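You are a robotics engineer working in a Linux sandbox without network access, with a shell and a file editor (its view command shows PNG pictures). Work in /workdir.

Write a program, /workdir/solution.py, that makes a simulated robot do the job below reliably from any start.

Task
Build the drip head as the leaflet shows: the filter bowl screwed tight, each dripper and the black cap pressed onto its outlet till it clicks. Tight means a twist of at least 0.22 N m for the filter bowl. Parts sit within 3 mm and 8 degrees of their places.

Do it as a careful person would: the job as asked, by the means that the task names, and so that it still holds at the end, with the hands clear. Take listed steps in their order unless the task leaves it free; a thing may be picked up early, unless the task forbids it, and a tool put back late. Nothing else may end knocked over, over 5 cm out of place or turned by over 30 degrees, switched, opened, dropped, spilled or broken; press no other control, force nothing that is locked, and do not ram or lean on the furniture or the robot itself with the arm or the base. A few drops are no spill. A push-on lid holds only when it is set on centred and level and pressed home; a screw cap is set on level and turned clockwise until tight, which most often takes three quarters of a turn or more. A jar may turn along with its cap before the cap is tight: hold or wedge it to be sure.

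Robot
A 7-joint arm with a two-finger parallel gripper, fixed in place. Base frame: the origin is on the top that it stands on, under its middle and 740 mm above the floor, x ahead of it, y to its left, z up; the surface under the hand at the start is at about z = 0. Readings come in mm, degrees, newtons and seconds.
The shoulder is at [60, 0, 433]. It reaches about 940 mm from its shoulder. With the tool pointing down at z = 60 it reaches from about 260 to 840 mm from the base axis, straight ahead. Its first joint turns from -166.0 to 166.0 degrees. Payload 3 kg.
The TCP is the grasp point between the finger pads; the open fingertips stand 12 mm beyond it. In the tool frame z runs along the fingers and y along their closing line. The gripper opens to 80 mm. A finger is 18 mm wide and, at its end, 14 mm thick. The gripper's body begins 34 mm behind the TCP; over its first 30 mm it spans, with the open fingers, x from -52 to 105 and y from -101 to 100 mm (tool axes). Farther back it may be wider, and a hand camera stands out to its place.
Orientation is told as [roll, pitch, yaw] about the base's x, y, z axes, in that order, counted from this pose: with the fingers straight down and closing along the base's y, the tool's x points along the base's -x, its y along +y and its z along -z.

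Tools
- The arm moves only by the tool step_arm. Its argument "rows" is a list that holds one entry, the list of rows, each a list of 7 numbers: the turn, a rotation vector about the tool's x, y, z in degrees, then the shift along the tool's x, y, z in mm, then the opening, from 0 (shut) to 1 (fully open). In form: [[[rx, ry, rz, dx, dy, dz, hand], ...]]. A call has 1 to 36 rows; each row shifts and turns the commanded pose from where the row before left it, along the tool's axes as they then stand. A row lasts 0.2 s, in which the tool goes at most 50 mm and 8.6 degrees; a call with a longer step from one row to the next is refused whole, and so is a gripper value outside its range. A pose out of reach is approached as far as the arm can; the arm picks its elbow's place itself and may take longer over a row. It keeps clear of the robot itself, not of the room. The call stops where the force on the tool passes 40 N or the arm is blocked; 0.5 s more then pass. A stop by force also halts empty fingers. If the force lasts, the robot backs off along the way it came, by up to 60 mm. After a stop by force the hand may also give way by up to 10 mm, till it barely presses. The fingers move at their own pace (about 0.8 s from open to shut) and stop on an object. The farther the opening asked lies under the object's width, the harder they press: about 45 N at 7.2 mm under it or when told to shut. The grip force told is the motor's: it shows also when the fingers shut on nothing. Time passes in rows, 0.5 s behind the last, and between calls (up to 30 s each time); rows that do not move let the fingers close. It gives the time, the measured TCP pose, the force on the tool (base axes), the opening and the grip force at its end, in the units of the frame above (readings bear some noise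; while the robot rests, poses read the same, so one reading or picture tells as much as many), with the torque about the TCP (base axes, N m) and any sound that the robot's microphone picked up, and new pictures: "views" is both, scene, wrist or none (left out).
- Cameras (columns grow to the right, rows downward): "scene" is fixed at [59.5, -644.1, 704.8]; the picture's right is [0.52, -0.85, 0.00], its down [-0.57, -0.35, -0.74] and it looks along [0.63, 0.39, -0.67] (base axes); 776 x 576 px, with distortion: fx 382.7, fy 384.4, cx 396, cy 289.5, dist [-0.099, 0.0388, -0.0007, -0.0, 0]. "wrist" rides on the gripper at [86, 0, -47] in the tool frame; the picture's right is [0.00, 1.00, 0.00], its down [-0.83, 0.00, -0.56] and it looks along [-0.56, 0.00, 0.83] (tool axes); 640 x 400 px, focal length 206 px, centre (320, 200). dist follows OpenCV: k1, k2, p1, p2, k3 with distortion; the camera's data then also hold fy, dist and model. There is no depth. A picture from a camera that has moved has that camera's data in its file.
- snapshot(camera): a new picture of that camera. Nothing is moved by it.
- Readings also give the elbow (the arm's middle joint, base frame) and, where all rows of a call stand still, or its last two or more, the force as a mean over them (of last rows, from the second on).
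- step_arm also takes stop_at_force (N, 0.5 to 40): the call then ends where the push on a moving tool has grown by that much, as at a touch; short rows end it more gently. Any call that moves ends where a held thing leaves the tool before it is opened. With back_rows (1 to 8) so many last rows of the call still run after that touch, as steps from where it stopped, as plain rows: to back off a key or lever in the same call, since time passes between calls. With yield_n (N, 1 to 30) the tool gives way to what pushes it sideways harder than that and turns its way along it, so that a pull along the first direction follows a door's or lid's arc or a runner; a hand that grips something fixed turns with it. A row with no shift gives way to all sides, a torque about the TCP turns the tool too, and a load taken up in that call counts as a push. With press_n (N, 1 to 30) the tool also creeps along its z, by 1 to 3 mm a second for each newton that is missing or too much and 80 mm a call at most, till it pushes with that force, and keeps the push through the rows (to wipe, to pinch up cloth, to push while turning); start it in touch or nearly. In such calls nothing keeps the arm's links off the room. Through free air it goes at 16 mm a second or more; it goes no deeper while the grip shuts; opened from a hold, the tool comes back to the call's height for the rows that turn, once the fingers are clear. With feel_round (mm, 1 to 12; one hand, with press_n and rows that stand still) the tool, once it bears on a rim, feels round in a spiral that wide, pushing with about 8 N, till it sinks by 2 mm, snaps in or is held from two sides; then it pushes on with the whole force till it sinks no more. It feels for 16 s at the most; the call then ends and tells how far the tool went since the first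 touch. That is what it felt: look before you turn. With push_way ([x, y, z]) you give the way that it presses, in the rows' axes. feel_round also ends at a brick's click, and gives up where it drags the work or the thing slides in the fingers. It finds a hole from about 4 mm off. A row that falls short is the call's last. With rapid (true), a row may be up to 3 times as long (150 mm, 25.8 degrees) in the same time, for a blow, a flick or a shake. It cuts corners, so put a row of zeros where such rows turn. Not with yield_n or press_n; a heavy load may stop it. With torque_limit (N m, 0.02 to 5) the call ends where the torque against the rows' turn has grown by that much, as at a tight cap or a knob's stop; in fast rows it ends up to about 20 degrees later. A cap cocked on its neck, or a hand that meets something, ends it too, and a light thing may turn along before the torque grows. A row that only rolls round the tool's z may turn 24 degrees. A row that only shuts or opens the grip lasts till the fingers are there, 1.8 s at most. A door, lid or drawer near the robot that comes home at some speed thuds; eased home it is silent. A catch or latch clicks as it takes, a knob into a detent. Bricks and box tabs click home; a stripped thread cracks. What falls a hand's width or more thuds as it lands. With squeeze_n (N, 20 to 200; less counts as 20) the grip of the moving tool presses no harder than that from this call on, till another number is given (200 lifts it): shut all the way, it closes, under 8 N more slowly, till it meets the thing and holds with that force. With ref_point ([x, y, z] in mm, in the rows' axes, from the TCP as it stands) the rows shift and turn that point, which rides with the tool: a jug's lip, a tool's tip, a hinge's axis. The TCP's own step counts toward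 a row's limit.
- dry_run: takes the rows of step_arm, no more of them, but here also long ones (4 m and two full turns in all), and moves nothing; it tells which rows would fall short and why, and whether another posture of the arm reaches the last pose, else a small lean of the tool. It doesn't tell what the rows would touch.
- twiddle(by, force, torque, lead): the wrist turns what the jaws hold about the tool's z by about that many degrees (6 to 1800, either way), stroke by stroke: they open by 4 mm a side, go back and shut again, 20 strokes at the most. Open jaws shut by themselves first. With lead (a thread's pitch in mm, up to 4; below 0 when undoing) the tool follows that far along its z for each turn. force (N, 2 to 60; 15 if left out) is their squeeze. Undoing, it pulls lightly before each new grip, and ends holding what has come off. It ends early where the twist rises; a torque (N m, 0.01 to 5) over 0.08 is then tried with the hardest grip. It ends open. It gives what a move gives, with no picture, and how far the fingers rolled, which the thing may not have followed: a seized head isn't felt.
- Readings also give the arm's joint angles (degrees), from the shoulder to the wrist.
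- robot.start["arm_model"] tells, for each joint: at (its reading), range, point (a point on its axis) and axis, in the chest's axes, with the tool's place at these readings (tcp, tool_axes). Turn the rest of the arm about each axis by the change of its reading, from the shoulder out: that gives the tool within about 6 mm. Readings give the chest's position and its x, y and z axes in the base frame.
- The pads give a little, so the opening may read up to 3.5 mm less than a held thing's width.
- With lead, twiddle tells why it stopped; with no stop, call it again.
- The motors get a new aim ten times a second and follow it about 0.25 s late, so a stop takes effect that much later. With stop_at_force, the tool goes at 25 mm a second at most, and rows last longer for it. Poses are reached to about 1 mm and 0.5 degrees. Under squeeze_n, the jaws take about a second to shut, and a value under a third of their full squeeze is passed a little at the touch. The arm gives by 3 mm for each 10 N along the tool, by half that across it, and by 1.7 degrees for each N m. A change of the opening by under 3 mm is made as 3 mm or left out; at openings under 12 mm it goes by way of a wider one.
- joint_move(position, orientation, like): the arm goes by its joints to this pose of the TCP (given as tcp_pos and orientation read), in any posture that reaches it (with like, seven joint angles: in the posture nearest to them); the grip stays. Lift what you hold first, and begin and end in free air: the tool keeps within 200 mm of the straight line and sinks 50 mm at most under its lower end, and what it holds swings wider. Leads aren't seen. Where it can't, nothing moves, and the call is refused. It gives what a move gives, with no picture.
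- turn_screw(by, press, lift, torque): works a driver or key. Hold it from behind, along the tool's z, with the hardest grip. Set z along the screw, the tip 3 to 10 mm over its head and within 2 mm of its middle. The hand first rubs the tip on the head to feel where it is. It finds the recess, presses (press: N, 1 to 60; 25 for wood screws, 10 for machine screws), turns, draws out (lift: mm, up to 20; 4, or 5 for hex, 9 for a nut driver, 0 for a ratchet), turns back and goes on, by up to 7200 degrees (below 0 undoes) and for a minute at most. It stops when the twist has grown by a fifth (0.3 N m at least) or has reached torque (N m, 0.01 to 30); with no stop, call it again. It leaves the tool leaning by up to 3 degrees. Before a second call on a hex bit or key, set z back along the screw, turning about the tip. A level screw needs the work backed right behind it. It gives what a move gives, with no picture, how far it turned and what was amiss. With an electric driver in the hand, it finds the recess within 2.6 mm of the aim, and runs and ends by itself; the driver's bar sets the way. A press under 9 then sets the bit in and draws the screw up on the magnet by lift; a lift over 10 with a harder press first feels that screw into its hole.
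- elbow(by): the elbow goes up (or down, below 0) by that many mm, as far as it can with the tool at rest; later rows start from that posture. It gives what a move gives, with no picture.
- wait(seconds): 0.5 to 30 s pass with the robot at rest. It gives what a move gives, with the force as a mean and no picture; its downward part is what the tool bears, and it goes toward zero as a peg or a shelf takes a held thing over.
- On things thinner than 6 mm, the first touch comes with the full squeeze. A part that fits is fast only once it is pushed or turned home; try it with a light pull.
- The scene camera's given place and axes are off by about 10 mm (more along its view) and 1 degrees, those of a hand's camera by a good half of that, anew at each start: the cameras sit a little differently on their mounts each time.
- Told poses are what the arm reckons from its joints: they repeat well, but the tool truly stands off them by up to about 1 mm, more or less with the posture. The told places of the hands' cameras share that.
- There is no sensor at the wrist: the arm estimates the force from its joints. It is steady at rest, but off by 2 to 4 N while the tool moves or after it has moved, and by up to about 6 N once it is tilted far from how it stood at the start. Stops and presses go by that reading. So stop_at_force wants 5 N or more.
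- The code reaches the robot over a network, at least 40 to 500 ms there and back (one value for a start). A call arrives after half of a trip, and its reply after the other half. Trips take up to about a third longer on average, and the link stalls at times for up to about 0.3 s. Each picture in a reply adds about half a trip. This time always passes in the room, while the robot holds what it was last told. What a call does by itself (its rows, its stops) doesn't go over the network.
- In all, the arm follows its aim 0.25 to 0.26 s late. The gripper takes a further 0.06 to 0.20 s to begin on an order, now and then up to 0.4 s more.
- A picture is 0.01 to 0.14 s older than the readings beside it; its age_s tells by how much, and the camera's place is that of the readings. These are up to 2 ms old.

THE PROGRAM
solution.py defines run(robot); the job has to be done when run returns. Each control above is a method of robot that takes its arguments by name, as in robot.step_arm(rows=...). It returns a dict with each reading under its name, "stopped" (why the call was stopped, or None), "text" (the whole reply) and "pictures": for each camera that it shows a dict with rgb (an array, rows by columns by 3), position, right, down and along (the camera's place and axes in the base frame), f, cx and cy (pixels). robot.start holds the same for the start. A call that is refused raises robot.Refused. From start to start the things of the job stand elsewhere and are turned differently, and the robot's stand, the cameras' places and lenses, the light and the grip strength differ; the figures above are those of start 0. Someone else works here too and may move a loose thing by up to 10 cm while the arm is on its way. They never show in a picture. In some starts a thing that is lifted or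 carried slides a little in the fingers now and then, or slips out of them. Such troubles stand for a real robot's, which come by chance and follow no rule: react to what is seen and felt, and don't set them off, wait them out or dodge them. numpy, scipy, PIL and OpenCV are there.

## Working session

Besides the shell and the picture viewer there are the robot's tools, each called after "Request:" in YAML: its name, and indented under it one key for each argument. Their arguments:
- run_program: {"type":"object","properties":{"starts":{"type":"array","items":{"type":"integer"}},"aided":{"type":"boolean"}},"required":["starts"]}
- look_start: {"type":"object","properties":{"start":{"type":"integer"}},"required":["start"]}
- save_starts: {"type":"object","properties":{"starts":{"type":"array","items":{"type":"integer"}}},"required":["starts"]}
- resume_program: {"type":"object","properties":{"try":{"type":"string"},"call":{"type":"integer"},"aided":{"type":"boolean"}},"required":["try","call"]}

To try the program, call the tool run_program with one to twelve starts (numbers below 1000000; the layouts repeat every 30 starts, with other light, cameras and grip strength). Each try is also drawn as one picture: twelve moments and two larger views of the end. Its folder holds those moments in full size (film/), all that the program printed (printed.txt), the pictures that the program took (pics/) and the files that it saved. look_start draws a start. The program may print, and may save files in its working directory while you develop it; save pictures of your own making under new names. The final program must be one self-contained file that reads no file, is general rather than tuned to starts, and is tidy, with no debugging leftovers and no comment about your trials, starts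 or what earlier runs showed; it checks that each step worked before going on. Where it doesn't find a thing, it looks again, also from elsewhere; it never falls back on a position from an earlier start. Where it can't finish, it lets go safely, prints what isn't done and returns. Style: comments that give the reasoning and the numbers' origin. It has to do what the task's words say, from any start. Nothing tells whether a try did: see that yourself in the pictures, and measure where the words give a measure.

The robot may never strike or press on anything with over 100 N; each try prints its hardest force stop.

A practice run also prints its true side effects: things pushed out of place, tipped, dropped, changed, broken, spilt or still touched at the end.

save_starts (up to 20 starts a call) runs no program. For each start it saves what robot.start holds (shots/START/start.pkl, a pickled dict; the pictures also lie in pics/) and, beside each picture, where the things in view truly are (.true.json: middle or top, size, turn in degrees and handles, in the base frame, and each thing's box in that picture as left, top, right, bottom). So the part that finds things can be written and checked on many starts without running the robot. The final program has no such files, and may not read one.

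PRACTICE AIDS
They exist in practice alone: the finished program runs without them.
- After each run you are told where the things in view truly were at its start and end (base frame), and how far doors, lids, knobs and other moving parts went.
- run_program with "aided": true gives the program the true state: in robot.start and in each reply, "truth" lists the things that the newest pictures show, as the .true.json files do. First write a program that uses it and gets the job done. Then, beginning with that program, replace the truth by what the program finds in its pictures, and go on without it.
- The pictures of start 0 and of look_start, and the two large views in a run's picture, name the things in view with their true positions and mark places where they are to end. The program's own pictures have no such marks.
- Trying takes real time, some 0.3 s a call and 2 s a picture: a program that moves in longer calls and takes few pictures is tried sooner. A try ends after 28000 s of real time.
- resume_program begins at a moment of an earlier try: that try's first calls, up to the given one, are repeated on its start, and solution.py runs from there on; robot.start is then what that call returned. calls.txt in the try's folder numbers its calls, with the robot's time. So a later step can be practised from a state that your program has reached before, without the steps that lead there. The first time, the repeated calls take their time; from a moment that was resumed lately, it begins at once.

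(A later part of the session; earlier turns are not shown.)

```bash
cd /workdir && cat src/d_world.py
```

```text
# -------------------------------------------------------------------------------- models of arm and bench

# The arm's measures and limits, from start["arm_model"]. With all joints at zero it points straight up.
SHOULDER = np.array([60.0, 0.0, 433.0])
UPPER_ARM, FOREARM = np.array([82.5, 0.0, 316.0]), np.array([-82.5, 0.0, 384.0])
WRIST_OFFSET, HAND_LENGTH = 88.0, 207.0
JOINT_LIMITS = np.array([(-164, 164), (-99, 99), (-164, 164), (27, 174), (-135, 135), (-26, 179), (-209, 119)]).T
PLENTY = 30.0           # more room than this is not told apart

# Upper arm, elbow, forearm and wrist as spheres [x, y, z, radius] in the frames that link_frames gives.
LINKS = [np.array(link, float) for link in (
    [(-82, 0, -170, 58), (-82, 0, -115, 58), (-70, 0, -60, 56), (-35, 45, -35, 54), (0, 20, 0, 57), (0, 62, 0, 56)],
    [(0, -20, 0, 57), (0, -62, 0, 56), (-40, -45, 35, 54), (-82, 0, 70, 57), (-82, 0, 115, 57)],
    [(0, 0, -220, 57), (0, 45, -180, 48), (0, 82, -130, 33), (0, 88, -90, 33), (0, 92, -50, 35), (0, 82, 0, 52)],
    [(0, 38, 0, 53), (0, 0, 0, 52), (-45, 0, 0, 48)])]

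# The hand behind its fingers, as spheres [x, y, z, radius] in the tool frame.
HAND = np.vstack([grid((-20, 20), np.linspace(-90, 90, 11), (-47,), (12,)),                 # palm
                  grid((0,), np.linspace(-70, 70, 5), (-72, -120), (33,)),                  # body
                  grid((-43,), (-15, 15), (-53, -73), (11,)),                               # the camera's clamp
                  [(88, -5, -60, 17), (88, 5, -60, 17), (65, 0, -75, 11), (45, 0, -85, 11)],  # camera and stalk
                  [(0, 0, -125, 46), (0, 0, -165, 50), (0, 0, -HAND_LENGTH, 50), (0, 0, -240, 48)]])


def finger_spheres(gap):
    finger = np.vstack([grid((-9, 0, 9), (0, 14), (FINGERTIP, 2, -8), (0,)),
                        grid((-6, 6), (8, 15), (-19,), (4,)), grid((-6, 6), (8, 20), (-31,), (4,))])
    finger[:, 1] += gap / 2
    return np.vstack([finger, finger * [1, -1, 1, 1]])


def rotation(axis, angles):
    return Rotation.from_euler(axis, np.reshape(angles, (-1, 1)), degrees=True).as_matrix()


def link_frames(joints):
    """Origins and axes of upper arm, elbow, forearm, wrist and tool for rows of joint angles."""
    q = np.atleast_2d(joints).T
    upper = rotation("z", q[0]) @ rotation("y", q[1]) @ rotation("z", q[2])
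    elbow, lower = SHOULDER + upper @ UPPER_ARM, upper @ rotation("y", q[3])
    wrist, forearm = elbow + lower @ FOREARM, lower @ rotation("z", q[4])
    hand = forearm @ rotation("y", q[5])
    tcp = wrist + hand @ [-WRIST_OFFSET, 0, HAND_LENGTH]
    return (elbow, upper), (elbow, lower), (wrist, forearm), (wrist, hand), (tcp, hand @ rotation("z", q[6]))


def slack(joints):
    """Degrees to the nearest limit of these joints, which are the arm's last."""
    low, high = JOINT_LIMITS[:, -joints.shape[-1]:]
    return np.minimum(joints - low, high - joints).min(axis=-1)


def postures(poses, swivels):
    """For each swivel (degrees of the elbow to the left of its highest place) the joint angles that reach the
    poses; NaN where none do. With the last joint fixed the others follow in closed form, so that one is scanned."""
    axes = tool_axes(poses)
    last = np.arange(JOINT_LIMITS[0, 6] + 8, JOINT_LIMITS[1, 6] - 7, 3.0)
    back = rotation("z", last).transpose(0, 2, 1)
    # In the wrist's axes: the line from the shoulder to the wrist, and the way up.
    line = np.einsum("ni,nij->nj", poses[:, :3] - SHOULDER, axes) @ back + [WRIST_OFFSET, 0, -HAND_LENGTH]
    up, span = axes[:, 2] @ back, np.linalg.norm(line, axis=-1)
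    a, b = np.linalg.norm(UPPER_ARM), np.linalg.norm(FOREARM)
    with np.errstate(invalid="ignore"):
        bend = (np.arccos((span ** 2 - a ** 2 - b ** 2) / (2 * a * b))
                + np.arcsin(UPPER_ARM[0] / a) - np.arcsin(FOREARM[0] / b))
        off_line = np.arccos((b ** 2 + span ** 2 - a ** 2) / (2 * b * span)) - np.arcsin(FOREARM[0] / b)
        spread = np.arccos(np.cos(off_line) * span / np.hypot(line[..., 0], line[..., 2]))
    flex = np.arctan2(-line[..., 0], line[..., 2]) + np.array([-spread, spread])
    forearm = np.stack([-np.sin(flex), 0 * flex, np.cos(flex)], axis=-1)
    roll = np.arctan2(-line[..., 1], -line[..., 0] * np.cos(flex) - line[..., 2] * np.sin(flex))
    left = np.cross(up, line)
    swivel = np.degrees(np.arctan2(-(forearm * left).sum(axis=-1),
                                   -(forearm * np.cross(line, left)).sum(axis=-1) / span))
    outer = np.stack(np.broadcast_arrays(*np.degrees([bend + 0 * flex, -roll, flex]), last[:, None]), axis=-1)
    outer, swivel = outer.reshape(-1, len(poses), 4), swivel.reshape(-1, len(poses))
    strain = (outer[..., 1] / 5) ** 2 + 20 * np.minimum(slack(outer) - 12, 0) ** 2
    for wanted in swivels:
        costs = np.nan_to_num((swivel - wanted) ** 2 + strain, nan=np.inf)
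        q = outer[costs.argmin(axis=0), np.arange(len(poses))]
        able = costs.min(axis=0) < 55 ** 2
        q[~able] = 0
        beyond_elbow = rotation("y", q[:, 0]) @ rotation("z", q[:, 1]) @ rotation("y", q[:, 2]) @ rotation("z", q[:, 3])
        upper = axes @ beyond_elbow.transpose(0, 2, 1)
        sign = np.where(upper[:, 2, :1] > 0, -1, 1)     # the upper arm leans back rather than turning right round
        inner = [bearing(sign * upper[..., 2]), sign[:, 0] * np.degrees(np.arccos(np.clip(upper[:, 2, 2], -1, 1))),
                 bearing(sign * upper[:, 2] * [-1, 1, 1])]
        yield np.where(able[:, None], np.column_stack([*inner, q]), np.nan)


def placed(spheres, origins, axes):
    """The centres of spheres that ride with each of the frames."""
    return spheres[:, :3] @ axes.transpose(0, 2, 1) + origins[:, None]


def joint_line(start, goal, stride):
    """Postures between two others, at most `stride` mm apart, and bent so that the TCP keeps to its straight line."""
    ends, axes = link_frames([start, goal])[-1]
    lean = np.degrees(np.linalg.norm(axes[1, :, 2] - axes[0, :, 2]))
    count = int(max(np.linalg.norm(ends[1] - ends[0]) / stride, abs(goal - start).max() / 120, lean / 40)) + 2
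    between, wanted = np.linspace(start, goal, count)[1:-1], np.linspace(*ends, count)[1:-1]
    for _ in range(3 if count > 2 else 0):
        tcp = link_frames((between[:, None] + np.eye(5, 7, -1)).reshape(-1, 7))[-1][0].reshape(-1, 5, 3)
        slopes = tcp[:, 1:] - tcp[:, :1]
        damped = slopes.transpose(0, 2, 1) @ slopes + 0.3 * np.eye(3)
        between[:, :4] += (slopes @ np.linalg.solve(damped, (wanted - tcp[:, 0])[..., None]))[..., 0]
    return np.vstack([between, goal])


def risen(joints, by):
    """The posture from which the arm comes straight down by `by` into this one, turning its joints the least."""
    for _ in range(4):
        tcp, axes = link_frames(joints + 0.01 * np.eye(8, 7, -1))[-1]
        turns = Rotation.from_matrix(axes[1:] @ axes[0].T).as_rotvec(degrees=True)
        slopes = np.hstack([tcp[1:] - tcp[0], turns]) / 0.01
        joints = joints + np.linalg.pinv(slopes)[2] * by / 4
    return joints


class Solid:
    """A box, or a cylinder along its own z, given by its middle, axes and half sizes."""

    def __init__(self, middle, axes, half, cylinder=False):
        self.middle, self.axes, self.half, self.cylinder = middle, axes, np.array(half, float), cylinder
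        self.extent = abs(axes) @ self.half

    @classmethod
    def box(cls, frame, low, high):
        return cls(frame.to_base(np.add(low, high) / 2), frame.axes, np.subtract(high, low) / 2)

    @classmethod
    def rod(cls, foot, axis, radius, low, high):
        axes = np.column_stack([*circle(axis, 4)[:2], axis])
        return cls(foot + axis * (low + high) / 2, axes, (radius, radius, (high - low) / 2), True)

    def corners(self):
        if self.cylinder:
            local = np.vstack([(circle(UP, 16) + end * UP) * self.half for end in (-1, 1)])
        else:
            local = box_corners(-self.half, self.half)
        return local @ self.axes.T + self.middle

    def distance(self, points):
        local = abs((points - self.middle) @ self.axes)
        if self.cylinder:
            beyond = np.stack([np.hypot(local[..., 0], local[..., 1]), local[..., 2]], axis=-1) - self.half[1:]
        else:
            beyond = local - self.half
        return np.linalg.norm(np.maximum(beyond, 0), axis=-1) + np.minimum(beyond.max(axis=-1), 0)


def part_solids(part):
    return [Solid.rod(part.foot, part.axis, *cylinder) for cylinder in part.shape]


def manifold_solids(frame):
    solids = [Solid.box(frame, *box) for box in (PLATE, BAR, INLET)]
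    solids += [Solid.rod(frame.origin, UP, SHOULDER_R, 0, DECK), Solid.rod(frame.origin, UP, NECK_R, 0, NECK_TOP)]
    solids += [Solid.rod(frame.to_base([x, y, 0]), UP, 7.5, 0, 13) for x, y in BOLTS]
    return solids + [Solid.rod(frame.to_base([x, 0, 0]), UP, BARB_R + 1, 0, BARB_TOP) for x in OUTLETS]


def leaflet_solids(leaflet):
    """The sheet, as the face of a leaning block, and the back of its stand."""
    axes = leaflet.axes @ Rotation.from_euler("x", -SHEET_LEAN, degrees=True).as_matrix()
    middle = sheet_points(leaflet, 0, SHEET_LENGTH / 2) + axes[:, 1] * 50
    return [Solid(middle, axes, (SHEET_HALF + 2, 52, SHEET_LENGTH / 2 + 2)),
            Solid.box(leaflet, (-SHEET_HALF, 110, 0), (SHEET_HALF, STAND_DEPTH, 150))]


def nearest(solids, points, radii=0.0, most=PLENTY):
    """Distance of spheres from the nearest solid, up to `most`."""
    flat, radii = points.reshape(-1, 3), np.broadcast_to(radii, points.shape[:-1]).ravel()
    result, reach = np.full(len(flat), most), radii + most
    x, y, z = np.ascontiguousarray(flat.T)
    for solid in solids:
        near = np.flatnonzero(abs(y - solid.middle[1]) < reach + solid.extent[1])
        near = near[(z[near] - solid.middle[2] < reach[near] + solid.extent[2])
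                    & (abs(x[near] - solid.middle[0]) < reach[near] + solid.extent[0])]
        result[near] = np.minimum(result[near], solid.distance(flat[near]) - radii[near])
    return result.reshape(points.shape[:-1])


class Bench:
    """What is known to stand on the bench."""

    CELL, LEVELS = 4.0, np.arange(2.0, 64.0, 6.0)

    def __init__(self, manifold, leaflets):
        self.manifold, self.leaflets = manifold, leaflets
        self.loose, self.fitted, self.clutter, self.rails = [], [], [], []
        self.missed = []        # grasps that have failed
        self.last_seen = {}     # for a kind, where it was last dealt with
        self.decoys = {}        # and where other things stood when it was first found
        self.trim = 0.0         # is taken off the boxes round clutter, which err on the large side
        x, y = np.meshgrid(np.arange(-320.0, 660.0, self.CELL), np.arange(-340.0, 130.0, self.CELL))
        self.cells, self.tally, self.outline = manifold.to_base(np.dstack([x, y, 0 * x])), 0, None

    def fixtures(self):
        return manifold_solids(self.manifold) + [solid for part in self.fitted for solid in part_solids(part)]

    def sheets(self):
        return [solid for leaflet in self.leaflets for solid in leaflet_solids(leaflet)]

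    def obstacles(self, ignore=None):
        parts = [part for part in self.loose
                 if ignore is None or part.kind != ignore.kind or np.linalg.norm(part.middle - ignore.middle) > 12]
        return (self.fixtures() + self.sheets() + self.clutter + self.rails + [Solid.box(self.manifold, *SIGN_BOARD)]
                + [solid for part in parts for solid in part_solids(part)])

    def hand_room(self, tcp, axes, gap, solids, held=None):
        """The clearance of the fingers, and that of the hand with the spheres `held` (tool frame)."""
        hand = HAND if held is None else np.vstack([HAND, held])
        return np.column_stack([nearest(solids, placed(spheres, tcp, axes), spheres[:, 3]).min(axis=1)
                                for spheres in (finger_spheres(gap), hand)])

    def arm_room(self, joints, solids):
        """The clearance of the arm, less the 6 mm by which it may miss a posture, and the slack of its joints."""
        centres = np.hstack([placed(link, *frame) for link, frame in zip(LINKS, link_frames(joints))])
        return np.column_stack([nearest(solids, centres, np.vstack(LINKS)[:, 3] + 6).min(axis=1),
                                np.minimum(1.5 * slack(joints), PLENTY)])

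    def posture(self, poses, solids):
        """Joint angles for the poses and their arm_room. The elbow stays at its highest unless that is cramped."""
        joints, room = np.full((len(poses), 7), np.nan), np.full((len(poses), 2), -100.0)
        for trial in postures(poses, (0, -25, 25, -34, -42, -50)):
            cramped = np.flatnonzero(~np.isnan(trial[:, 0]) & (room.min(axis=1) < 15))
            if len(cramped):
                new = self.arm_room(trial[cramped], solids)
                better = new.min(axis=1) > room[cramped].min(axis=1) + 2
                joints[cramped[better]], room[cramped[better]] = trial[cramped[better]], new[better]
        return joints, room

    def room(self, poses, gap, ignore=None):
        """For each pose the clearances of fingers, hand and arm, and the slack of the joints."""
        poses, solids = np.atleast_2d(poses), self.obstacles(ignore)
        room = np.zeros((len(poses), 4))
        room[:, :2] = self.hand_room(poses[:, :3], tool_axes(poses), gap, solids)
        free = room[:, 1] > 0
        if free.any():
            room[free, 2:] = self.posture(poses[free], solids)[1]
        return room

    def inside(self, points):
        """How far points lie inside the bench's edge."""
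        return np.array([cv2.pointPolygonTest(self.outline, tuple(point[:2]), True) for point in np.atleast_2d(points)])

    def backdrop(self, view, manifold=True):
        """Mask of the manifold, the leaflets and the room beyond the bench."""
        mask = view.paint([solid.corners() for solid in self.fixtures() * manifold + self.sheets()], 2)
        corners = np.column_stack([self.outline[:, 0], np.zeros(len(self.outline))])
        return mask | ~view.paint([np.linspace(corners, np.roll(corners, 1, axis=0), 30).reshape(-1, 3)])

    def votes(self, view, unknown, levels):
        """For points at these levels over the bench: does the view see bare wood through them, or something else?"""
        seen = view.sample(np.where(unknown, np.nan, view.likeness("wood")),
                           view.project(self.cells + UP * np.reshape(levels, (-1, 1, 1, 1))), np.nan)
        return np.array([seen > 0.5, seen <= 0.5], np.int16)

    def find_outline(self, views):
        bare, other = sum(self.votes(view, view.fingers(), 0.0) for view in views)[:, 0]
        labels = ndimage.label(ndimage.binary_opening((bare > 2 * other) & (bare > 1), iterations=2))[0]
        self.outline = cv2.convexHull(np.float32(self.cells[labels == np.bincount(labels[labels > 0]).argmax()][:, :2]))

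    def carve(self, views):
        """Puts boxes round what is on the bench and is none of the parts: a point counts as taken unless bare
        wood has been seen through it."""
        for view in views:
            parts = view.paint([rim for part in self.loose for rim in part.rims()], 3)
            self.tally = self.tally + self.votes(view, view.fingers() | self.backdrop(view) | parts, self.LEVELS)
        known = self.fixtures() + self.sheets() + [solid for part in self.loose for solid in part_solids(part)]
        self.tally[1][:, nearest(known, self.cells + UP * 6) < 12] = 0
        taken = (self.tally[1] > 2) & (self.tally[0] < 1.5)
        heights = np.logical_and.accumulate(taken).sum(axis=0) * (self.LEVELS[1] - self.LEVELS[0])
        heights *= ndimage.binary_opening(heights > 0, np.ones((2, 2)))
        self.clutter = []
        for floor, ceiling in ((0, 24), (24, 36), (36, 48), (48, 66)):
            labels, count = ndimage.label(heights > floor, np.ones((3, 3)))
            for blob in (labels == label for label in range(1, count + 1)):
                middle, size, angle = cv2.minAreaRect(np.float32(self.cells[blob][:, :2]))
                half, top = np.array(size) / 2 + self.CELL, max(min(heights[blob].max(), ceiling) + 2 - self.trim, 8)
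                self.clutter.append(Solid.box(Frame(*middle, angle), (*-half, 0), (*half, top)))

    def identify(self, part):
        self.last_seen[part.kind] = part.middle
        self.decoys.setdefault(part.kind, self.cells[self.tally[1, 0] > np.maximum(self.tally[0, 0], 1)])

    def expected(self, kind):
        return self.last_seen.get(kind, self.manifold.to_base([100, -120, 0]))

    def strayed(self, kind, place):
        return np.linalg.norm((place - self.expected(kind))[:2])

    def plausible(self, kind, place):
        """Whether such a part can lie there: on the bench near the manifold, and not inside something. Other jobs
        on the bench have grey and black parts too, so those kinds are looked for only where they can have got to."""
        if kind not in COLOURS:
            decoy = any(np.hypot(*(self.decoys.get(kind, np.zeros((0, 3))) - place)[:, :2].T) < 14)
            if decoy or self.strayed(kind, place) > (250 if kind in self.last_seen else 360):
                return False
        x = self.manifold.to_local(place)[0]
        return x < 540 and self.inside(place)[0] > -12 and nearest(self.fixtures() + self.sheets(), place[None])[0] > 1

    def observe(self, view):
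        """Brings the list of loose parts up to date with a view."""
        hidden = view.fingers() | view.paint([rim for part in self.fitted for rim in part.rims()], 4)
        covered, found = self.backdrop(view) | hidden, []
        for kind, count in KIT.items():
            count -= sum(part.kind == kind for part in self.fitted)
            known = [part for part in self.loose if part.kind == kind]
            seen = self.search(view, kind, known, found, covered, hidden) if count else []
            for old in known:
                same = [part for part in seen if np.linalg.norm(part.middle - old.middle) < 18]
                if same and trust(old) > trust(same[0]) + 0.1 and np.linalg.norm(same[0].middle - old.middle) < 8:
                    seen[seen.index(same[0])] = old
                elif (same and same[0].axis @ old.axis < -0.5
                      and (kind == "screen" or kind == "black" and same[0].upright)):
                    seen[seen.index(same[0])] = same[0].flipped()       # its ends look alike
                elif not same and not (in_sight(view, old, hidden) and trust_in(view, old) > 0.8 * old.clarity):
                    seen.append(old)
            # Of look-alikes only the best and nearest are kept; the others stay clutter.
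            seen.sort(key=lambda one: max(self.strayed(kind, one.middle), 150) / 1000 - one.match - 0.2 * one.clarity)
            for part in seen[:count]:
                found.append(part)
                covered = covered | view.paint(part.rims(), 1)
        self.loose = found
        for ring in (part for part in found if part.kind == "gasket"):
            solids = self.fixtures() + [solid for part in found if part is not ring for solid in part_solids(part)]
            if nearest(solids, np.array([[*ring.middle[:2], 6.0]]))[0] < GASKET_BORE + 4:
                ring.match = min(ring.match, 0.6)       # it cannot lie flat there
            elif ring.foot[2] > 5 and trust(ring) > 0.6:
                self.rails = [Solid.box(Frame(*ring.foot[:2], self.manifold.yaw), *rail) for rail in RAILS]

    def search(self, view, kind, known, others, covered, hidden):
        seen = []
        places = [part.middle for part in known if in_sight(view, part, hidden)]
        for place in places + list(seeds(view, kind, hidden if kind in COLOURS else covered)):
            if (self.plausible(kind, place) and np.linalg.norm(place - view.place) < 540
                    and all(np.linalg.norm(place - part.middle) > 12 for part in seen + others)):
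                part = fit_part(view, kind, place, covered, hidden)
                if (part is not None and part.match > 0.55 and self.plausible(kind, part.middle)
                        and all(np.linalg.norm(part.middle - other.middle) > 14 for other in seen + others)):
                    seen.append(part)
        return seen

    def certain(self):
        return [part for part in self.fitted + self.loose if part.match > 0.72]

    def explained(self, view):
        """Mask of where no fallen part can show."""
        rims = [rim for part in self.certain() for rim in part.rims()]
        return view.fingers() | view.paint(rims, 3) | self.backdrop(view, False)

    def stray_patch(self, view, kind):
        """Where the view shows the colour of a missing part, but no part in one of the usual stances."""
        if kind in COLOURS and sum(part.kind == kind for part in self.certain()) < KIT[kind]:
            places = [place for place in seeds(view, kind, self.explained(view)) if self.strayed(kind, place) < 250]
            return min(places, key=lambda place: self.strayed(kind, place), default=None)
        return None
```

```bash
cd /workdir && cat src/e_plan.py
```

```text
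# ---------------------------------------------------------------------------------------------- planning

SPREAD = 17.0       # the opening that is asked of the jaws inside the gasket


def width(kind):
    """The opening at which the jaws hold a part. The soft gasket is held from inside, on the backs of the
    fingers: that keeps it round and centres it on the tool."""
    return 13.0 if kind == "gasket" else 2 * SHAPES[kind][1 if kind == "bowl" else 0][0]


def girth(kind):
    return 2 * SHAPES[kind][0][0]


def loose_opening(kind, margin=10.0):
    return max(width(kind) - margin, 0.0) if kind == "gasket" else width(kind) + margin


def lowest_tcp(tilt):
    """The height at which a tilted hand, by its fingertips, camera or clamp, comes to 1.5 mm off the bench."""
    t = np.radians(tilt)
    corners = np.array([(-9, FINGERTIP), (9, FINGERTIP), (-52, -45), (95, -48), (105, -62)])
    return 1.5 + np.max([z * np.cos(t) - x * np.sin(t) for x, z in corners], axis=0)


def all_yaws(step=15.0):
    return np.arange(-180.0, 180.0, step)


def poses_at(point, yaws, tilts):
    turns = grid(yaws, tilts)
    return np.hstack([np.tile(point, (len(turns), 1)), turns])


def in_tool(part, pose):
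    """The part in the frame of the tool that grips it there."""
    axes = tool_axes(pose)
    return Part(part.kind, (part.foot - pose[:3]) @ axes, part.axis @ axes)


def in_base(held, pose):
    axes = tool_axes(pose)
    return Part(held.kind, axes @ held.foot + pose[:3], axes @ held.axis)


def part_spheres(part):
    points = np.vstack(part.rims(10) + [part.middle + circle(part.axis, 10) * part.shape[0][0]])
    return np.column_stack([points, np.zeros(len(points))])


def effort(start, goals):
    """A rough measure of the way between poses, in mm."""
    change = abs(pose_change(start, goals))
    return np.linalg.norm(change[..., :3], axis=-1) + 2 * change[..., 3] + 2 * change[..., 4]


def penalty(room):
    """Costs rise steeply as the room shrinks; under 1.5 mm, the error of the model, a pose is ruled out."""
    return np.where(room > 1.5, (200 / np.clip(room, 1.5, 20) - 10) * [0.4, 1, 1, 0.6], np.inf).sum(axis=-1)


def cheapest(costs, extra, batch=150, most=3000):
    """The index and the total of the cheapest candidate. `extra(indices)` gives the costs that take long
    to compute; they are asked for only while they can matter."""
    order = np.argsort(costs)[:most]
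    best, least = None, np.inf
    for indices in (order[start:start + batch] for start in range(0, len(order), batch)):
        if costs[indices[0]] >= least - 1:
            break
        totals = costs[indices] + extra(indices)
        if totals.min() < least:
            best, least = indices[totals.argmin()], totals.min()
    return best, least


def find_route(bench, joints, goal, rise, gap, held=None):
    """Postures from the present one to a pose `rise` over `goal`, with the elbow placed for the way down: direct,
    or straight up, across and straight down. The hand turns either on the way or at one place of it. A held part
    goes low and in short strides, which are slow: if it slips, it does not fly far."""
    solids, start = bench.obstacles(), pose_of(*(row[0] for row in link_frames(joints)[-1]))
    last = bench.posture(goal[None], solids)[0][0]
    if np.isnan(last).any():
        raise Trouble("a place is out of reach")
    goal, last = raised(goal, rise), risen(last, rise)
    open_bench = [bench.manifold.to_base([np.clip(bench.manifold.to_local(pose[:3])[0], -50, 300), -90, 0])
                  for pose in ((start + goal) / 2, goal)]
    ways = [[start, goal], [goal], [start]]
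    for place, keep in itertools.product((start[:3], goal[:3], *open_bench), (1, 0)):
        ways.append([start, *(np.array([*place, end[3], end[4] * keep]) for end in (start, goal)), goal])
    routes = [np.array([start, goal])]
    for way, lift in itertools.product(ways, (0, 20, 45, 80, 130, 200, 300)):
        route = np.array([start, *([*pose[:2], max(start[2], goal[2]) + lift, *pose[3:]] for pose in way), goal])
        routes.append(route[np.append(effort(route[:-1], route[1:]) > 3, True) | (np.arange(len(route)) == 0)])
    height_cost = 0 if held is None else 4
    routes.sort(key=lambda route: (effort(route[:-1], route[1:]) + 30).sum() + height_cost * route[:, 2].max())
    solids = solids + [Solid.box(bench.manifold, (-500, -500, -50), (900, 500, -8))]    # the bench, nearly

    def room(path):
        return np.hstack([bench.hand_room(*link_frames(path)[-1], gap, solids, held), bench.arm_room(path, solids)])

    best, most = None, -11.5
    for route in routes:
        corners = np.vstack([joints, bench.posture(route[1:], solids)[0][:-1], last])
        if np.isnan(corners).any():
            continue
        knots = np.vstack([joint_line(a, b, 350.0 if held is None else 45.0) for a, b in zip(corners, corners[1:])])
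        path = np.vstack([np.linspace(a, b, int(abs(b - a).max() / 4 + abs(b - a)[:4].max() / 3) + 2)
                          for a, b in zip([joints, *knots], knots)])
        rooms = room(path)
        # Near its ends a route cannot have more room than they have.
        swept = np.linalg.norm(np.diff(placed(HAND[:22:10], *link_frames(path)[-1]), axis=0), axis=-1).max(axis=1)
        gone = np.append(0, swept.cumsum())[:, None]
        wanted = np.minimum(rooms[0] + gone / 12, rooms[-1] + (gone[-1] - gone) / 12) - 1
        spare = (rooms - np.minimum(wanted, [16, 16, 12, 6])).min()
        if spare >= 0:
            return knots
        if spare > most + 1.5:      # a longer route has to be clearly better
            best, most = knots, spare
    if best is None:
        raise Trouble("no clear route")
    return best


def find_lookout(bench, start, point, gap, distance, avoid=()):
    """A pose whose camera sees `point` from steeply above, past the fingers, and not from a place to avoid."""
    leans = [UP] + [unit(UP + heading(angle) * 0.4) for angle in np.arange(0.0, 360.0, 60.0)]
    eyes = np.array([point + lean * distance * farther for lean in leans for farther in (1.0, 1.3, 1.7)])
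    poses = np.vstack([poses_at(eye, all_yaws(30.0), (-15, 0, 15, 30)) for eye in eyes])
    eyes, axes = poses[:, :3].copy(), tool_axes(poses)
    poses[:, :3] -= axes @ CAMERA_PLACE
    sight = unit(point - eyes)
    right, down, _ = np.einsum("ni,nij->jn", sight, axes @ CAMERA_AXES)
    rays = point + (eyes - point)[:, None] * np.linspace(0.1, 1, 16)[:, None]
    screened = nearest(bench.fixtures() + bench.sheets(), rays)
    costs = (effort(start, poses) / 40 + np.linalg.norm(eyes - point, axis=1) / 8 + 100 * (1 + sight[:, 2])
             + 20 * np.hypot(right, down + 0.2) + 40 * (screened.min(axis=1) < 12)
             + 100 * sum(np.linalg.norm(eyes - place, axis=1) < 60 for place in avoid))
    costs[(down < -0.6) | (down > 0.1)] = np.inf
    index, _ = cheapest(costs, lambda i: 2 * penalty(bench.room(poses[i], gap) - 10))
    if index is None:
        raise Trouble("no place to look from")
    return poses[index]


@dataclass
class Move:
    """One pick and one set-down, to "mount", "turn" or "shift" a part."""
    cost: float = np.inf
    grasp: np.ndarray = None
    gap: float = 0.0
    put: np.ndarray = None
    purpose: str = ""

    def __lt__(self, other):
        return self.cost < other.cost


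def best_grasps(bench, start, part, grasps, costs, spans, count):
    """The cheapest few of the grasps, each as (cost, grasp, opening). `spans` tell how wide the part is between
    the open jaws; the more they open beyond that, the more error is forgiven."""
    costs = costs + effort(start, grasps) / 100 + 80 * sum(effort(missed, grasps) < 45 for missed in bench.missed)
    palm = placed(HAND, grasps[:, :3], tool_axes(grasps))
    neighbours = [solid for other in bench.loose if other is not part for solid in part_solids(other)]
    way_up = part_spheres(part)[:, :3] + UP * np.array([15, 30])[:, None, None]
    able = (nearest(part_solids(part), palm, HAND[:, 3]).min(axis=1) > 3) & (nearest(neighbours, way_up).min() > -1)
    found, spans = [], np.broadcast_to(spans, len(grasps))
    for span, (margin, extra) in itertools.product(np.unique(spans[able]), ((14, 0), (7, 12))):
        gap = 0.0 if part.kind == "gasket" and not part.askew else span + margin
        these = np.flatnonzero(able & (spans == span))
        if gap <= 80:
            room = np.min([bench.room(grasps[these], opening, part) for opening in {gap, gap or SPREAD}], axis=0)
            totals = costs[these] + extra + penalty(room)
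            found += [(total, grasps[i], gap) for total, i in zip(totals, these) if np.isfinite(total)]
    return sorted(found, key=lambda entry: entry[0])[:count]


def grip_height(kind):
    """How far from its foot a part is gripped. The fingertips then stay off the manifold, and the palm,
    34 mm behind the TCP, off the part. The gasket stands proud of the fingertips, so that the neck can take it."""
    return {"gasket": FINGERTIP + 1.2, "screen": 46.0, "bowl": 54.0}.get(kind, 16.0)


def upright_grasps(part, tilts=(0, 10, -10, 20, -20, 30, -30, 40)):
    """Grasps of a part that stands on either end."""
    height = part.middle[2] - part.grip_length / 2 + grip_height(part.kind)
    grasps = poses_at([*part.middle[:2], height], all_yaws(), (0, 3, 6, 9) if part.kind == "gasket" else tilts)
    grasps[:, 2] = np.maximum(height, lowest_tcp(grasps[:, 4]))
    return grasps[grasps[:, 2] < height + 3]


def plan_mount(bench, start, part, seat):
    """Takes an upright part to its seat, with the one tilt that suits both places best."""
    grasps, best = upright_grasps(part), Move()
    if part.kind == "bowl":         # it is screwed on about the fingers' axis
        grasps = grasps[grasps[:, 4] == 0]
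    elif part.kind == "gasket":     # it is let go at the top of the neck
        seat = seat + UP * (NECK_TOP + 3 - DECK)
    puts = poses_at(seat + UP * grip_height(part.kind), bench.manifold.yaw + all_yaws(), np.unique(grasps[:, 4]))
    put_costs = penalty(bench.room(puts, loose_opening(part.kind), part) + [3, 0, 0, 0])
    put_costs -= np.min(put_costs, initial=1e3)
    leaning = abs(grasps[:, 4]) * (4.0 if part.kind == "gasket" else 0.4)   # its shallow grip bears little tilt
    for cost, grasp, gap in best_grasps(bench, start, part, grasps, leaning, width(part.kind), None):
        totals = np.where(puts[:, 4] == grasp[4], cost + put_costs + effort(grasp, puts) / 50, np.inf)
        best = min(best, Move(totals.min(), grasp, gap, puts[totals.argmin()], "mount"))
    return best


def free_spots(bench, part, shunned=None):
    """Places to set a part down, with their costs: far from other things and from the bench's edge, in easy
    reach, near where it is, and outside a `shunned` circle (middle, radius)."""
    spots = bench.manifold.to_base(grid(range(-140, 420, 28), range(-225, -50, 25), (0,)))
    clear = np.full(len(spots), 100.0)
    for solid in bench.obstacles(part):
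        clear = np.minimum(clear, solid.distance(spots + UP * 8) - part.shape[0][0])
    edge = bench.inside(spots) - part.shape[0][0]
    reach = np.hypot(*(spots - SHOULDER)[:, :2].T)
    costs = (np.maximum(60 - clear, 0) / 2 + np.maximum(90 - edge, 0) / 3 + np.maximum(reach - 660, 0) / 8
             + np.linalg.norm(spots - part.middle, axis=1) / 40)
    if shunned:
        costs += 100 * (np.hypot(*(spots - shunned[0])[:, :2].T) < shunned[1])
    good = np.flatnonzero((clear > 20) & (edge > 35) & (reach < 745))
    good = good[np.argsort(costs[good])[:40]]
    return spots[good], costs[good]


def set_down(held, spot, yaw, tilt):
    """The pose that sets the held part on the bench at `spot`, and the height from which it is left to fall."""
    pose = np.array([0, 0, 0, yaw, tilt], float)
    part = in_base(held, pose)
    pose[:3] = resting(part.kind, spot, part.axis).foot - part.foot
    fall = max(lowest_tcp(tilt) - pose[2], 0)
    return raised(pose, fall), fall


def plan_put(bench, part, grasp, tilts, spots, spot_costs, yaws=None):
    """The cheapest set-down among the spots for each (tilt, cost); `yaws` may name one yaw for each spot."""
    held = in_tool(part, grasp)
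    puts, costs = [np.zeros((0, 5))], [np.zeros(0)]
    for tilt, cost in tilts:
        over_origin, fall = set_down(held, np.zeros(3), 0.0, tilt)
        index, yaw = np.arange(len(spots)), yaws
        if yaws is None:
            index, yaw = np.repeat(index, len(all_yaws(20.0))), np.tile(all_yaws(20.0), len(spots))
        place = spots[index] + heading(yaw) * over_origin[0] + heading(yaw + 90) * over_origin[1] + UP * over_origin[2]
        puts.append(np.column_stack([place, yaw, np.full(len(yaw), tilt)]))
        costs.append(spot_costs[index] + cost + 3 * fall + effort(grasp, puts[-1]) / 60)
    puts, costs = np.vstack(puts), np.concatenate(costs)
    index, cost = cheapest(costs, lambda i: penalty(bench.room(puts[i], loose_opening(part.kind), part) - 2))
    return (None if index is None else puts[index]), cost


def squared(part, grasp):
    """The part once the jaws have shut on it."""
    if abs(part.axis[2]) > 0.5 or part.kind == "gasket":
        return part
    turn = rotation("z", wrap(4 * (grasp[3] - bearing(part.axis))) / 4)[0]
    return Part(part.kind, grasp[:3] + turn @ (part.foot - grasp[:3]), turn @ part.axis)


def lying_grasps(part, along, tilts, skew=0.0):
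    """Grasps of a lying part, `along` its axis from the foot, with the jaws square to it but for a skew."""
    point = part.foot + part.axis * along
    grasps = poses_at(point, bearing(part.axis) + skew + np.array([0, 180]), tilts)
    grasps[:, 2] = np.maximum(point[2], lowest_tcp(grasps[:, 4]))
    return grasps[grasps[:, 2] < point[2] + 7]


def end_grasps(part, along, tilts):
    """Grasps with the wrist leaning over a lying part's top end, from which it can be turned upright."""
    grasps = lying_grasps(part, along, tilts)
    return grasps[heading(grasps[:, 3]) @ part.axis * grasps[:, 4] > 0]


def turned_tilts(part, grasp, goal):
    """Tilts that bring the part's axis to within 20 degrees of the elevation `goal`, with their costs; a part
    that leans less than that settles by itself. A tall one tips over sooner."""
    tilts = np.arange(-54.0, 53.0, 2.0)
    axis = tool_axes(poses_at(np.zeros(3), [0.0], tilts)) @ in_tool(part, grasp).axis
    lean = abs(np.degrees(np.arcsin(np.clip(axis[:, 2], -1, 1))) - goal) * part.grip_length / width(part.kind)
    costs = lean * 0.7 + np.maximum(tilts - 46, 0) + 3 * np.maximum(lowest_tcp(tilts) - grip_height(part.kind), 0)
    return [(tilts[i], lean[i] * 0.7) for i in np.argsort(costs)[:5:2] if lean[i] < 20]


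def plan_turn(bench, start, part, grasps, goal):
    """Picks a part and sets it down with its axis at the elevation `goal`."""
    (spots, spot_costs), best = free_spots(bench, part), Move()
    span = width(part.kind) if goal else girth(part.kind)
    for cost, grasp, gap in best_grasps(bench, start, part, grasps, 0, span, 6):
        if cost < best.cost:
            put, more = plan_put(bench, part, grasp, turned_tilts(part, grasp, goal), spots, spot_costs)
            best = min(best, Move(cost + more, grasp, gap, put, "turn"))
    return best


def ring_grasps(ring, out, slope):
    """Grasps `out` from the gasket's middle, with the jaws closing along a spoke that rises by less than `slope`."""
    spokes, tilts = circle(ring.axis, 36), (0, 15, -15, 30)
    return np.vstack([poses_at(ring.middle + spoke * out + UP * 6.3, bearing(run) + np.array([0, 180]), tilts)
                      for spoke, run in zip(spokes, np.cross(UP, spokes)) if -0.3 < spoke[2] < slope])


def loose_grasps(part):
    """Grasps that need only serve to move a part, with their costs and spans. They may be shallow, off its
    middle, or askew: the jaws then turn it square as they shut, or take a short part by its ends."""
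    if part.kind == "gasket" and part.askew:
        groups = [(ring_grasps(part, GASKET_BORE + 2.5, 1.0), 0.0, 8.0),
                  (ring_grasps(part, 0.0, 0.3), 20.0, girth("gasket"))]
    elif abs(part.axis[2]) > 0.9:
        groups = [(upright_grasps(part), 0.0, width(part.kind))]
    else:
        tilts, groups = (0, 10, -10, 20, -20, 30, -30, 34, 38, -38, 45), []
        short, middle = part.grip_length < 30, part.grip_length / 2 + 2
        places = (middle, part.grip_length * 0.2, part.grip_length * 0.8)
        for along, skew in itertools.product(places, range(-45, 120, 15)):
            off = abs(wrap(2 * skew)) / 2
            if off <= (15 if along != middle else 90 if short else 30):
                across = 2 * max(radius for radius, low, high in part.shape if low - 9 < along < high + 9)
                span = across / np.cos(np.radians(min(off, 30))) + 18 * np.tan(np.radians(min(off, 30)))
                cost = np.interp(off, (0, 15, 30, 45, 60, 90), (0, 8, 25, 70, 70, 45)) + 15 * (along != middle)
                groups.append((lying_grasps(part, along, tilts, skew), cost, round(span)))
    rises = (0,) if part.kind == "gasket" and not part.askew else (0, 3, 6)
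    rows = [(*raised(grasp, rise), cost + 4 * rise + 0.2 * abs(grasp[4]), span)
            for grasps, cost, span in groups for grasp in grasps
            for rise in rises if grasp[2] + rise >= lowest_tcp(grasp[4])]
    if part.shape is DRIPPER and not part.upright:      # at the end of the reach, the pads' corners take its nozzle
        by_nozzle = end_grasps(part, part.grip_length + 15.5, (30, 38, -30))
        rows += [(*grasp, 120.0, width(part.kind)) for grasp in by_nozzle]
    return np.array(rows)[:, :5], *np.array(rows)[:, 5:].T


def plan_shift(bench, start, part, shunned=None):
    """Carries a part that is cramped, far away or badly turned to where the next move will be easy."""
    (spots, spot_costs), headings, best = free_spots(bench, part, shunned), None, Move()
    (grasps, costs, spans), found = loose_grasps(part), []
    ahead = np.pad(heading(grasps[:, 3]), ((0, 0), (0, 2)))
    for aside in (0, 4, -4, 7.5, -7.5):     # where it must, the edge of the pads will do
        found = found or best_grasps(bench, start, part, grasps + ahead * aside, costs + 10 * abs(aside), spans, 5)
    for cost, grasp, gap in found:
        if headings is None and abs(part.axis[2]) < 0.5:
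            spots, spot_costs, headings = raising_places(bench, part, spots, spot_costs)
        if cost < best.cost:
            gripped = squared(part, grasp)
            yaws = None if headings is None else wrap(headings + grasp[3] - bearing(gripped.axis))
            put, more = plan_put(bench, gripped, grasp, [(grasp[4], 0.0)], spots, spot_costs, yaws)
            best = min(best, Move(cost + more, grasp, gap, put, "shift"))
    return best


def raising_places(bench, part, spots, spot_costs):
    """Spots and headings at which a lying part can be taken to raise it, even if it ends 10 degrees off."""
    headings = np.arange(0.0, 360.0, 10.0)
    places, costs = [], []
    for spot, spot_cost in zip(spots, spot_costs):
        grasps = poses_at(spot + UP * max(part.middle[2], lowest_tcp(45.0)), headings, (45,))
        grasps[:, :3] += heading(headings) * (grip_height(part.kind) - part.grip_length / 2)
        room = bench.room(grasps, width(part.kind) + 14, part)
        cost = penalty(np.min([room, np.roll(room, 1, axis=0), np.roll(room, -1, axis=0)], axis=0) - 3) + spot_cost
        places += [(*spot, angle) for angle in headings[np.isfinite(cost)]]
        costs += list(cost[np.isfinite(cost)])
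    places = np.reshape(places, (-1, 4))
    return places[:, :3], np.array(costs), places[:, 3]


def plan_move(bench, start, part, seat, shifts=0):
    """The next move for a part. A detour counts as 35, and more with each one already made."""
    if part.askew:
        move = Move()
    elif part.upright:
        move = plan_mount(bench, start, part, seat)
    elif part.axis[2] < -0.5:
        move = plan_turn(bench, start, part, upright_grasps(part, (50, 40, -30)), 0.0)
    else:
        grasps = end_grasps(part, grip_height(part.kind) + 0.5, (35, 40, 45, 50, -34, -40))
        move = plan_turn(bench, start, part, grasps, 90.0)
    detour = 35.0 * (1 + 2 * shifts)
    if move.cost > detour + 15:
        shift = plan_shift(bench, start, part)
        shift.cost += detour
        move = min(move, shift)
    return move


def stroke_range(bench, seat):
    """The yaw from which the hand can screw the bowl, and how far: a third of a turn if there is room."""
    point = bench.manifold.to_base(seat) + UP * grip_height("bowl")
    poses = poses_at(point, bearing(point - SHOULDER) - np.arange(-180.0, 100.0, 10.0), (0,))
    costs = penalty(np.maximum(bench.room(poses, 60.0), [PLENTY, 0, 0, 0])) + abs(poses[:, 3] - poses[:, 3].mean()) / 50
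    spans = [(costs[i:i + count + 1].max() + 60 / count, poses[i, 3], 10.0 * count)
             for count in (12, 9, 6, 4) for i in range(len(poses) - count)]
    return min(spans)[1:]
```

```bash
cd /workdir && head -290 src/g_job.py
```

```text
# ----------------------------------------------------------------------------------------------- the job

class Job:
    SAFE_HEIGHT = 450.0     # over the leaflets and the sign board

    def __init__(self, robot):
        self.robot, self.arm, self.lens = robot, Arm(robot), Lens()
        self.bench = self.order = self.held = None
        self.frame = None       # the manifold's, as last seen from right over it
        self.open_gap = 0.0     # the opening with which the jaws came down round the held part

    def view(self):
        return View(self.robot.snapshot(camera="wrist")["pictures"]["wrist"], self.arm.gap, self.lens)

    def travel(self, goal, rise=0.0):
        held = None if self.held is None else part_spheres(self.held)
        self.arm.follow(find_route(self.bench, self.arm.joints, goal, rise, max(self.arm.gap, self.arm.opening), held))

    # --- getting to know the bench

    def view_from_above(self, place, yaw):
        poses = poses_at([*place[:2], self.SAFE_HEIGHT], yaw + np.array([0, -20, 20, -40]), (15,))
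        joints = next(postures(poses, (0,)))
        for goal in joints[slack(joints) > 5][:1]:
            with suppress(Trouble):     # a view from short of the place may still do
                self.arm.follow(joint_line(self.arm.joints, goal, 200.0))
        view = self.view()
        self.lens.gains = grey_gains(view)
        view.develop()
        return view

    def find_bench(self):
        """Sweeps along the bench, looking down and back, till the manifold and its leaflet are found.
        The strides are short, or the straight way between them would pass too near to the robot."""
        self.arm.move(raised(self.arm.pose, max(self.SAFE_HEIGHT - self.arm.pose[2], 0)))
        for radius, angle in itertools.product((660, 560, 740), (30, 60, 0, -30, 15, 75)):
            views = [self.view_from_above(heading(float(angle)) * radius, angle + 180.0)]
            manifold, agreed = find_manifold(views[0])
            if agreed < 120:
                continue
            for x, turn in ((110, 90), (300, 60), (0, 60)):
                views.append(self.view_from_above(manifold.to_base([x, -50, 0]), manifold.yaw + turn))
                again, agreed = find_manifold(views[-1])
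                if x == 110 and agreed > 200:
                    views, manifold = views[1:], again
                manifold, agreed = fit_manifold(views, manifold, (6, 4, 3, 2), True)
            for view in views:
                view.develop()
            leaflets = find_leaflets(views, manifold)
            # True fits agree in some 250 edge points a view, and in over 100 round the sheet.
            if agreed > 170 * len(views) and leaflets and fit_leaflet(views, leaflets[0], (2,))[1] > 70:
                self.lens.gains = paper_gains(views[0], leaflets[0])
                self.bench = Bench(manifold, leaflets)
                return views
        raise Trouble("the manifold and its leaflet were not found")

    def survey(self):
        """Views from all round tell the camera's mount apart from the manifold's place."""
        views, bench = self.find_bench(), self.bench
        stations = ((115, -45, 225, 90, -30), (270, -70, 170, 90, 10), (20, -70, 170, 90, 10), (110, -30, 140, 0, 10),
                    (40, -30, 130, -90, 25), (220, -30, 130, -90, 25), (120, -40, 150, -160, 10))
        for x, y, z, turn, tilt in stations:
            pose = np.array([*bench.manifold.to_base([x, y, z]), bench.manifold.yaw + turn, tilt])
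            options = np.array([pose + [*(bench.manifold.axes[:, 1] * -back + UP * up), swing, 0]
                                for back, up, swing in itertools.product((0, 40), (0, 40, 100), (0, 25, -25, 50))])
            costs = effort(pose, options) / 10 + penalty(bench.room(options, 80.0) - 10)
            if np.isfinite(costs.min()):
                with suppress(Trouble):
                    self.travel(options[costs.argmin()])
                views.append(self.view())
                bench.manifold, _ = fit_manifold(views, bench.manifold, (4, 2), True)
        bench.manifold, _ = fit_manifold(views, bench.manifold, (2, 1.5), True)
        self.arm.count_heights_from(self.lens.level)
        for view in views:
            view.develop()
        bench.leaflets = [fit_leaflet(views, leaflet, (4, 2))[0] for leaflet in bench.leaflets]
        bench.find_outline(views)
        for view in views:
            bench.observe(view)
        bench.carve(views)
        self.frame, self.order = bench.manifold, self.read_order(views)
        for point in self.sweep()[2::-1]:
            with suppress(Trouble):
                self.look_at(point, 240.0, [])

    def read_order(self, views):
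        """The drawings are small, so only a close view from the front is trusted with their colours."""
        leaflet = self.bench.leaflets[0]
        panels = sheet_points(leaflet, -100.0, 78.0)
        for across, back in ((-100, 230), (-60, 200), (-130, 260), (-100, 300)):
            for view in sorted(views, key=lambda view: -pixels_per_mm(view, panels)):
                order = read_leaflet(view, leaflet) if pixels_per_mm(view, panels) > 0.6 else None
                if order and all(order.count(kind) == KIT[kind] for kind in order):
                    return order
            place = leaflet.to_base([across, -back + 86, 180])
            poses = poses_at(place, leaflet.yaw + np.array([90, 75, 105]), (-30, -15))
            with suppress(Trouble):
                self.travel(poses[penalty(self.bench.room(poses, self.arm.gap)).argmin()])
            views = [self.view()]
        raise Trouble("the leaflet could not be read")

    # --- finding the parts

    def look_at(self, point, distance, tried):
        """A view of `point` from above, from a place that is not among those tried."""
        self.travel(find_lookout(self.bench, self.arm.pose, point, self.arm.gap, distance, tried))
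        view = self.view()
        self.bench.observe(view)
        self.bench.carve([view])
        tried.append(view.place)
        return view

    def sweep(self):
        return list(self.bench.manifold.to_base([(-130, -120, 0), (100, -160, 0), (350, -170, 0),
                                                 (330, 30, 0), (110, 50, 0), (-110, 20, 0)]))

    def take_stock(self):
        """Searches the bench till all loose parts are known: the hand keeps clear only of what it knows.
        Tells whether it had to."""
        tried = []
        for point in sorted(self.sweep(), key=lambda point: np.linalg.norm(point - self.arm.pose[:3])):
            if sum(trust(part) > 0.35 for part in self.bench.loose) + len(self.bench.fitted) < sum(KIT.values()):
                self.look_at(point, 240.0, tried)
        return bool(tried)

    def chosen(self, kind):
        """Of two parts of a kind, the one that was last dealt with."""
        return min((part for part in self.bench.loose if part.kind == kind), default=None,
                   key=lambda part: self.bench.strayed(kind, part.middle))

    def examine(self, kind, place):
        """Looks from three sides at a patch of a part's colour; gives the part if it lies askew there."""
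        tried, views = [], []
        for _ in range(3):
            views.append(self.look_at(place, 170.0, tried))
            place = self.bench.stray_patch(views[-1], kind)
            if place is None:
                return None
        # The manifold may be before or behind the part, so its pixels count half.
        knowns = [np.float32(~self.bench.explained(view)
                             * np.maximum(1 - self.bench.backdrop(view) / 2, view.likeness(kind))) for view in views]
        part = fit_askew(kind, place, views, knowns, self.bench.fixtures())
        self.note("ASKEW", fmt(part), part.axis.round(2))
        if part.match < 0.55:
            return None
        self.bench.loose = [other for other in self.bench.loose if other.kind != kind or other.match > 0.72] + [part]
        return part

    def locate(self, kind):
        """A loose part of that kind, as seen just now from close above. While none is known, the bench is
        searched: first where one was last seen or lost, then from end to end."""
        sweep, tried, part = itertools.cycle([self.bench.expected(kind), *self.sweep()]), [], self.chosen(kind)
        if part and kind in self.bench.last_seen and self.bench.strayed(kind, part.middle) > 20:
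            part = None
        for _ in range(18):
            point, distance = (part.middle, 170.0) if part else (next(sweep) * [1, 1, 0], 240.0)
            view = self.look_at(point, distance, tried)
            part, stray = self.chosen(kind), self.bench.stray_patch(view, kind)
            wanted = 0.8 - 0.03 * len(tried)        # a cramped place may allow no good view
            if part and part.match > wanted and trust_in(view, part) > wanted and in_sight(view, part, view.fingers()):
                break
            if stray is not None and (part := self.examine(kind, stray)):
                break
            part = self.chosen(kind)
        else:
            raise Trouble(f"the {kind} part was not found")
        self.bench.identify(part)
        return part

    # --- handling one part

    def pick(self, part, move):
        self.arm.grip(move.gap)
        self.travel(move.grasp, 45)
        view = self.view()
        others = view.paint([rim for other in self.bench.loose if other is not part for rim in other.rims()], 1)
        own = (view.likeness(part.kind) > 0.5) & (part.kind in COLOURS)
        hidden = view.fingers() | (self.bench.backdrop(view) | others) & ~own
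        now, _ = refine(view, part, shifted_on_bench, [2, 2, 5], hidden)
        match, share = agreement(view, now, view.likeness(part.kind), np.float32(~hidden))
        self.note("hover", fmt(part), fmt(now), round(match, 2), round(share, 2))
        if share < 0.3:
            now = part
        elif match < 0.5:
            self.bench.observe(view)
            raise Trouble(f"the {part.kind} part has moved")
        grasp = move.grasp + [*(now.middle - part.middle), 0, 0]
        self.bench.missed.append(grasp)
        self.arm.move(raised(grasp, 32))
        self.arm.feel(grasp, 10.0, 4.0)
        if self.arm.pose[2] > grasp[2] + 3:
            raise Trouble(f"the hand met something over the {part.kind} part")
        gently = part.kind == "screen" or part.kind == "gasket" and part.askew
        self.arm.grip(0.0 if move.gap else SPREAD, squeeze_n=20.0 if gently else 45.0)
        if not self.holds(part.kind, anyhow=move.purpose == "shift"):
            self.arm.grip(move.gap)
            raise Trouble(f"the {part.kind} part is not in the grip")
        self.bench.missed.pop()
        self.bench.loose.remove(part)
        self.held, self.open_gap = in_tool(squared(now, grasp), self.arm.pose), move.gap
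        self.arm.lift(20, 8.0)
        self.check_grip()

    def holds(self, kind, anyhow=False):
        """Whether the jaws have such a part by its width, of which the pads may take 3.5 mm, or `anyhow`."""
        if self.arm.opening > 0:    # from inside
            return self.arm.gap < self.arm.opening - 1.5
        least = 0.4 if anyhow else width(kind) - 5
        return self.arm.reply["grasp_force"] > 3 and least < self.arm.gap < (80 if anyhow else girth(kind) + 3)

    def check_grip(self):
        if not self.holds(self.held.kind, anyhow=True):
            raise Trouble(f"the {self.held.kind} part slipped out")

    def release(self, lift):
        self.check_grip()
        part, self.held = in_base(self.held, self.arm.pose), None
        self.bench.last_seen[part.kind] = part.middle
        self.arm.grip(loose_opening("gasket") if self.arm.opening > 0 else max(self.arm.gap + 10, self.open_gap - 4))
        self.arm.lift(lift)
        return part

    def put(self, pose, doubt=0.0):
        """Sets the held part on the bench; `doubt` is how far it may have slid along the fingers."""
        self.travel(pose, 30)
        self.check_grip()
        if self.arm.feel(raised(pose, 6), 10.0, 4.0) and self.arm.pose[2] > pose[2] + 12 + doubt:
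            self.check_grip()
            raise Trouble(f"something is in the way of the {self.held.kind} part")
        self.arm.feel(raised(pose, -doubt), 7.0, 1.5)
        part = self.release(50)
        axis = UP * np.sign(part.axis[2]) if abs(part.axis[2]) > 0.7 else lying_axis(part.kind, bearing(part.axis))
        part = resting(part.kind, part.middle, axis)
        part.clarity = 0.45     # till a view knows better
        self.bench.loose.append(part)

    def recover(self):
        """After trouble: backs off from whatever was touched, and sets down what is still held, though not
        where it went wrong. What does not come along is let go."""
        for _ in range(3):
            stuck = self.arm.lift(60 if self.held and self.held.kind == "bowl" else 40)
            if self.held:
                part = in_base(self.held, self.arm.pose)
                self.bench.last_seen[part.kind] = part.middle
                if not self.holds(part.kind, anyhow=True):
                    self.held = None
                elif stuck:
                    self.release(45)
                else:
                    spots, costs = free_spots(self.bench, part, (part.middle, 60.0))
                    put, _ = plan_put(self.bench, part, self.arm.pose, [(self.arm.pose[4], 0.0)], spots, costs)
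                    with suppress(Trouble):
                        if put is not None:
                            self.put(put, 18.0)
            if not self.held:
                self.arm.grip(max(self.arm.opening, 20.0))
                return
        raise Trouble(f"the {self.held.kind} part could not be set down")

    def withdraw(self):
        """Leaves the hand open and clear. A part that is still held is first lowered till it rests on something."""
        if self.held:
            self.arm.feel(self.arm.over(FINGERTIP - self.arm.pose[2]), 7.0, 4.0)
            with suppress(Trouble):
                self.release(0)
        self.arm.lift(max(180 - self.arm.pose[2], 0))

    # --- fitting the parts

    def pose_for(self, foot, yaw):
        """The pose with that yaw in which the held part stands upright with its foot there."""
        tilt = np.degrees(np.arctan2(self.held.axis[0], -self.held.axis[2]))
        pose = np.array([0, 0, 0, yaw, tilt])
        pose[:3] = foot - in_base(self.held, pose).foot
        return pose

    def look_at_hold(self):
        """Fits the held part in a picture: it may have turned or slid between the pads."""
        self.check_grip()
        view = self.view()

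        def moved(part, values):
            turn = Rotation.from_rotvec(view.tool_axes[:, 1] * values[3], degrees=True)
            return Part(part.kind, view.tcp + turn.apply(part.foot - view.tcp) + view.tool_axes @ values[:3],
                        turn.apply(part.axis))

        spread = [0.5, 0.5, 1.0, 0.05] if self.held.kind == "gasket" else [0.5, 0.1, 0.7, 1.5]
        part, share = refine(view, in_base(self.held, self.arm.pose), moved, spread, view.fingers(2), (6, 4, 2, 1.5))
```

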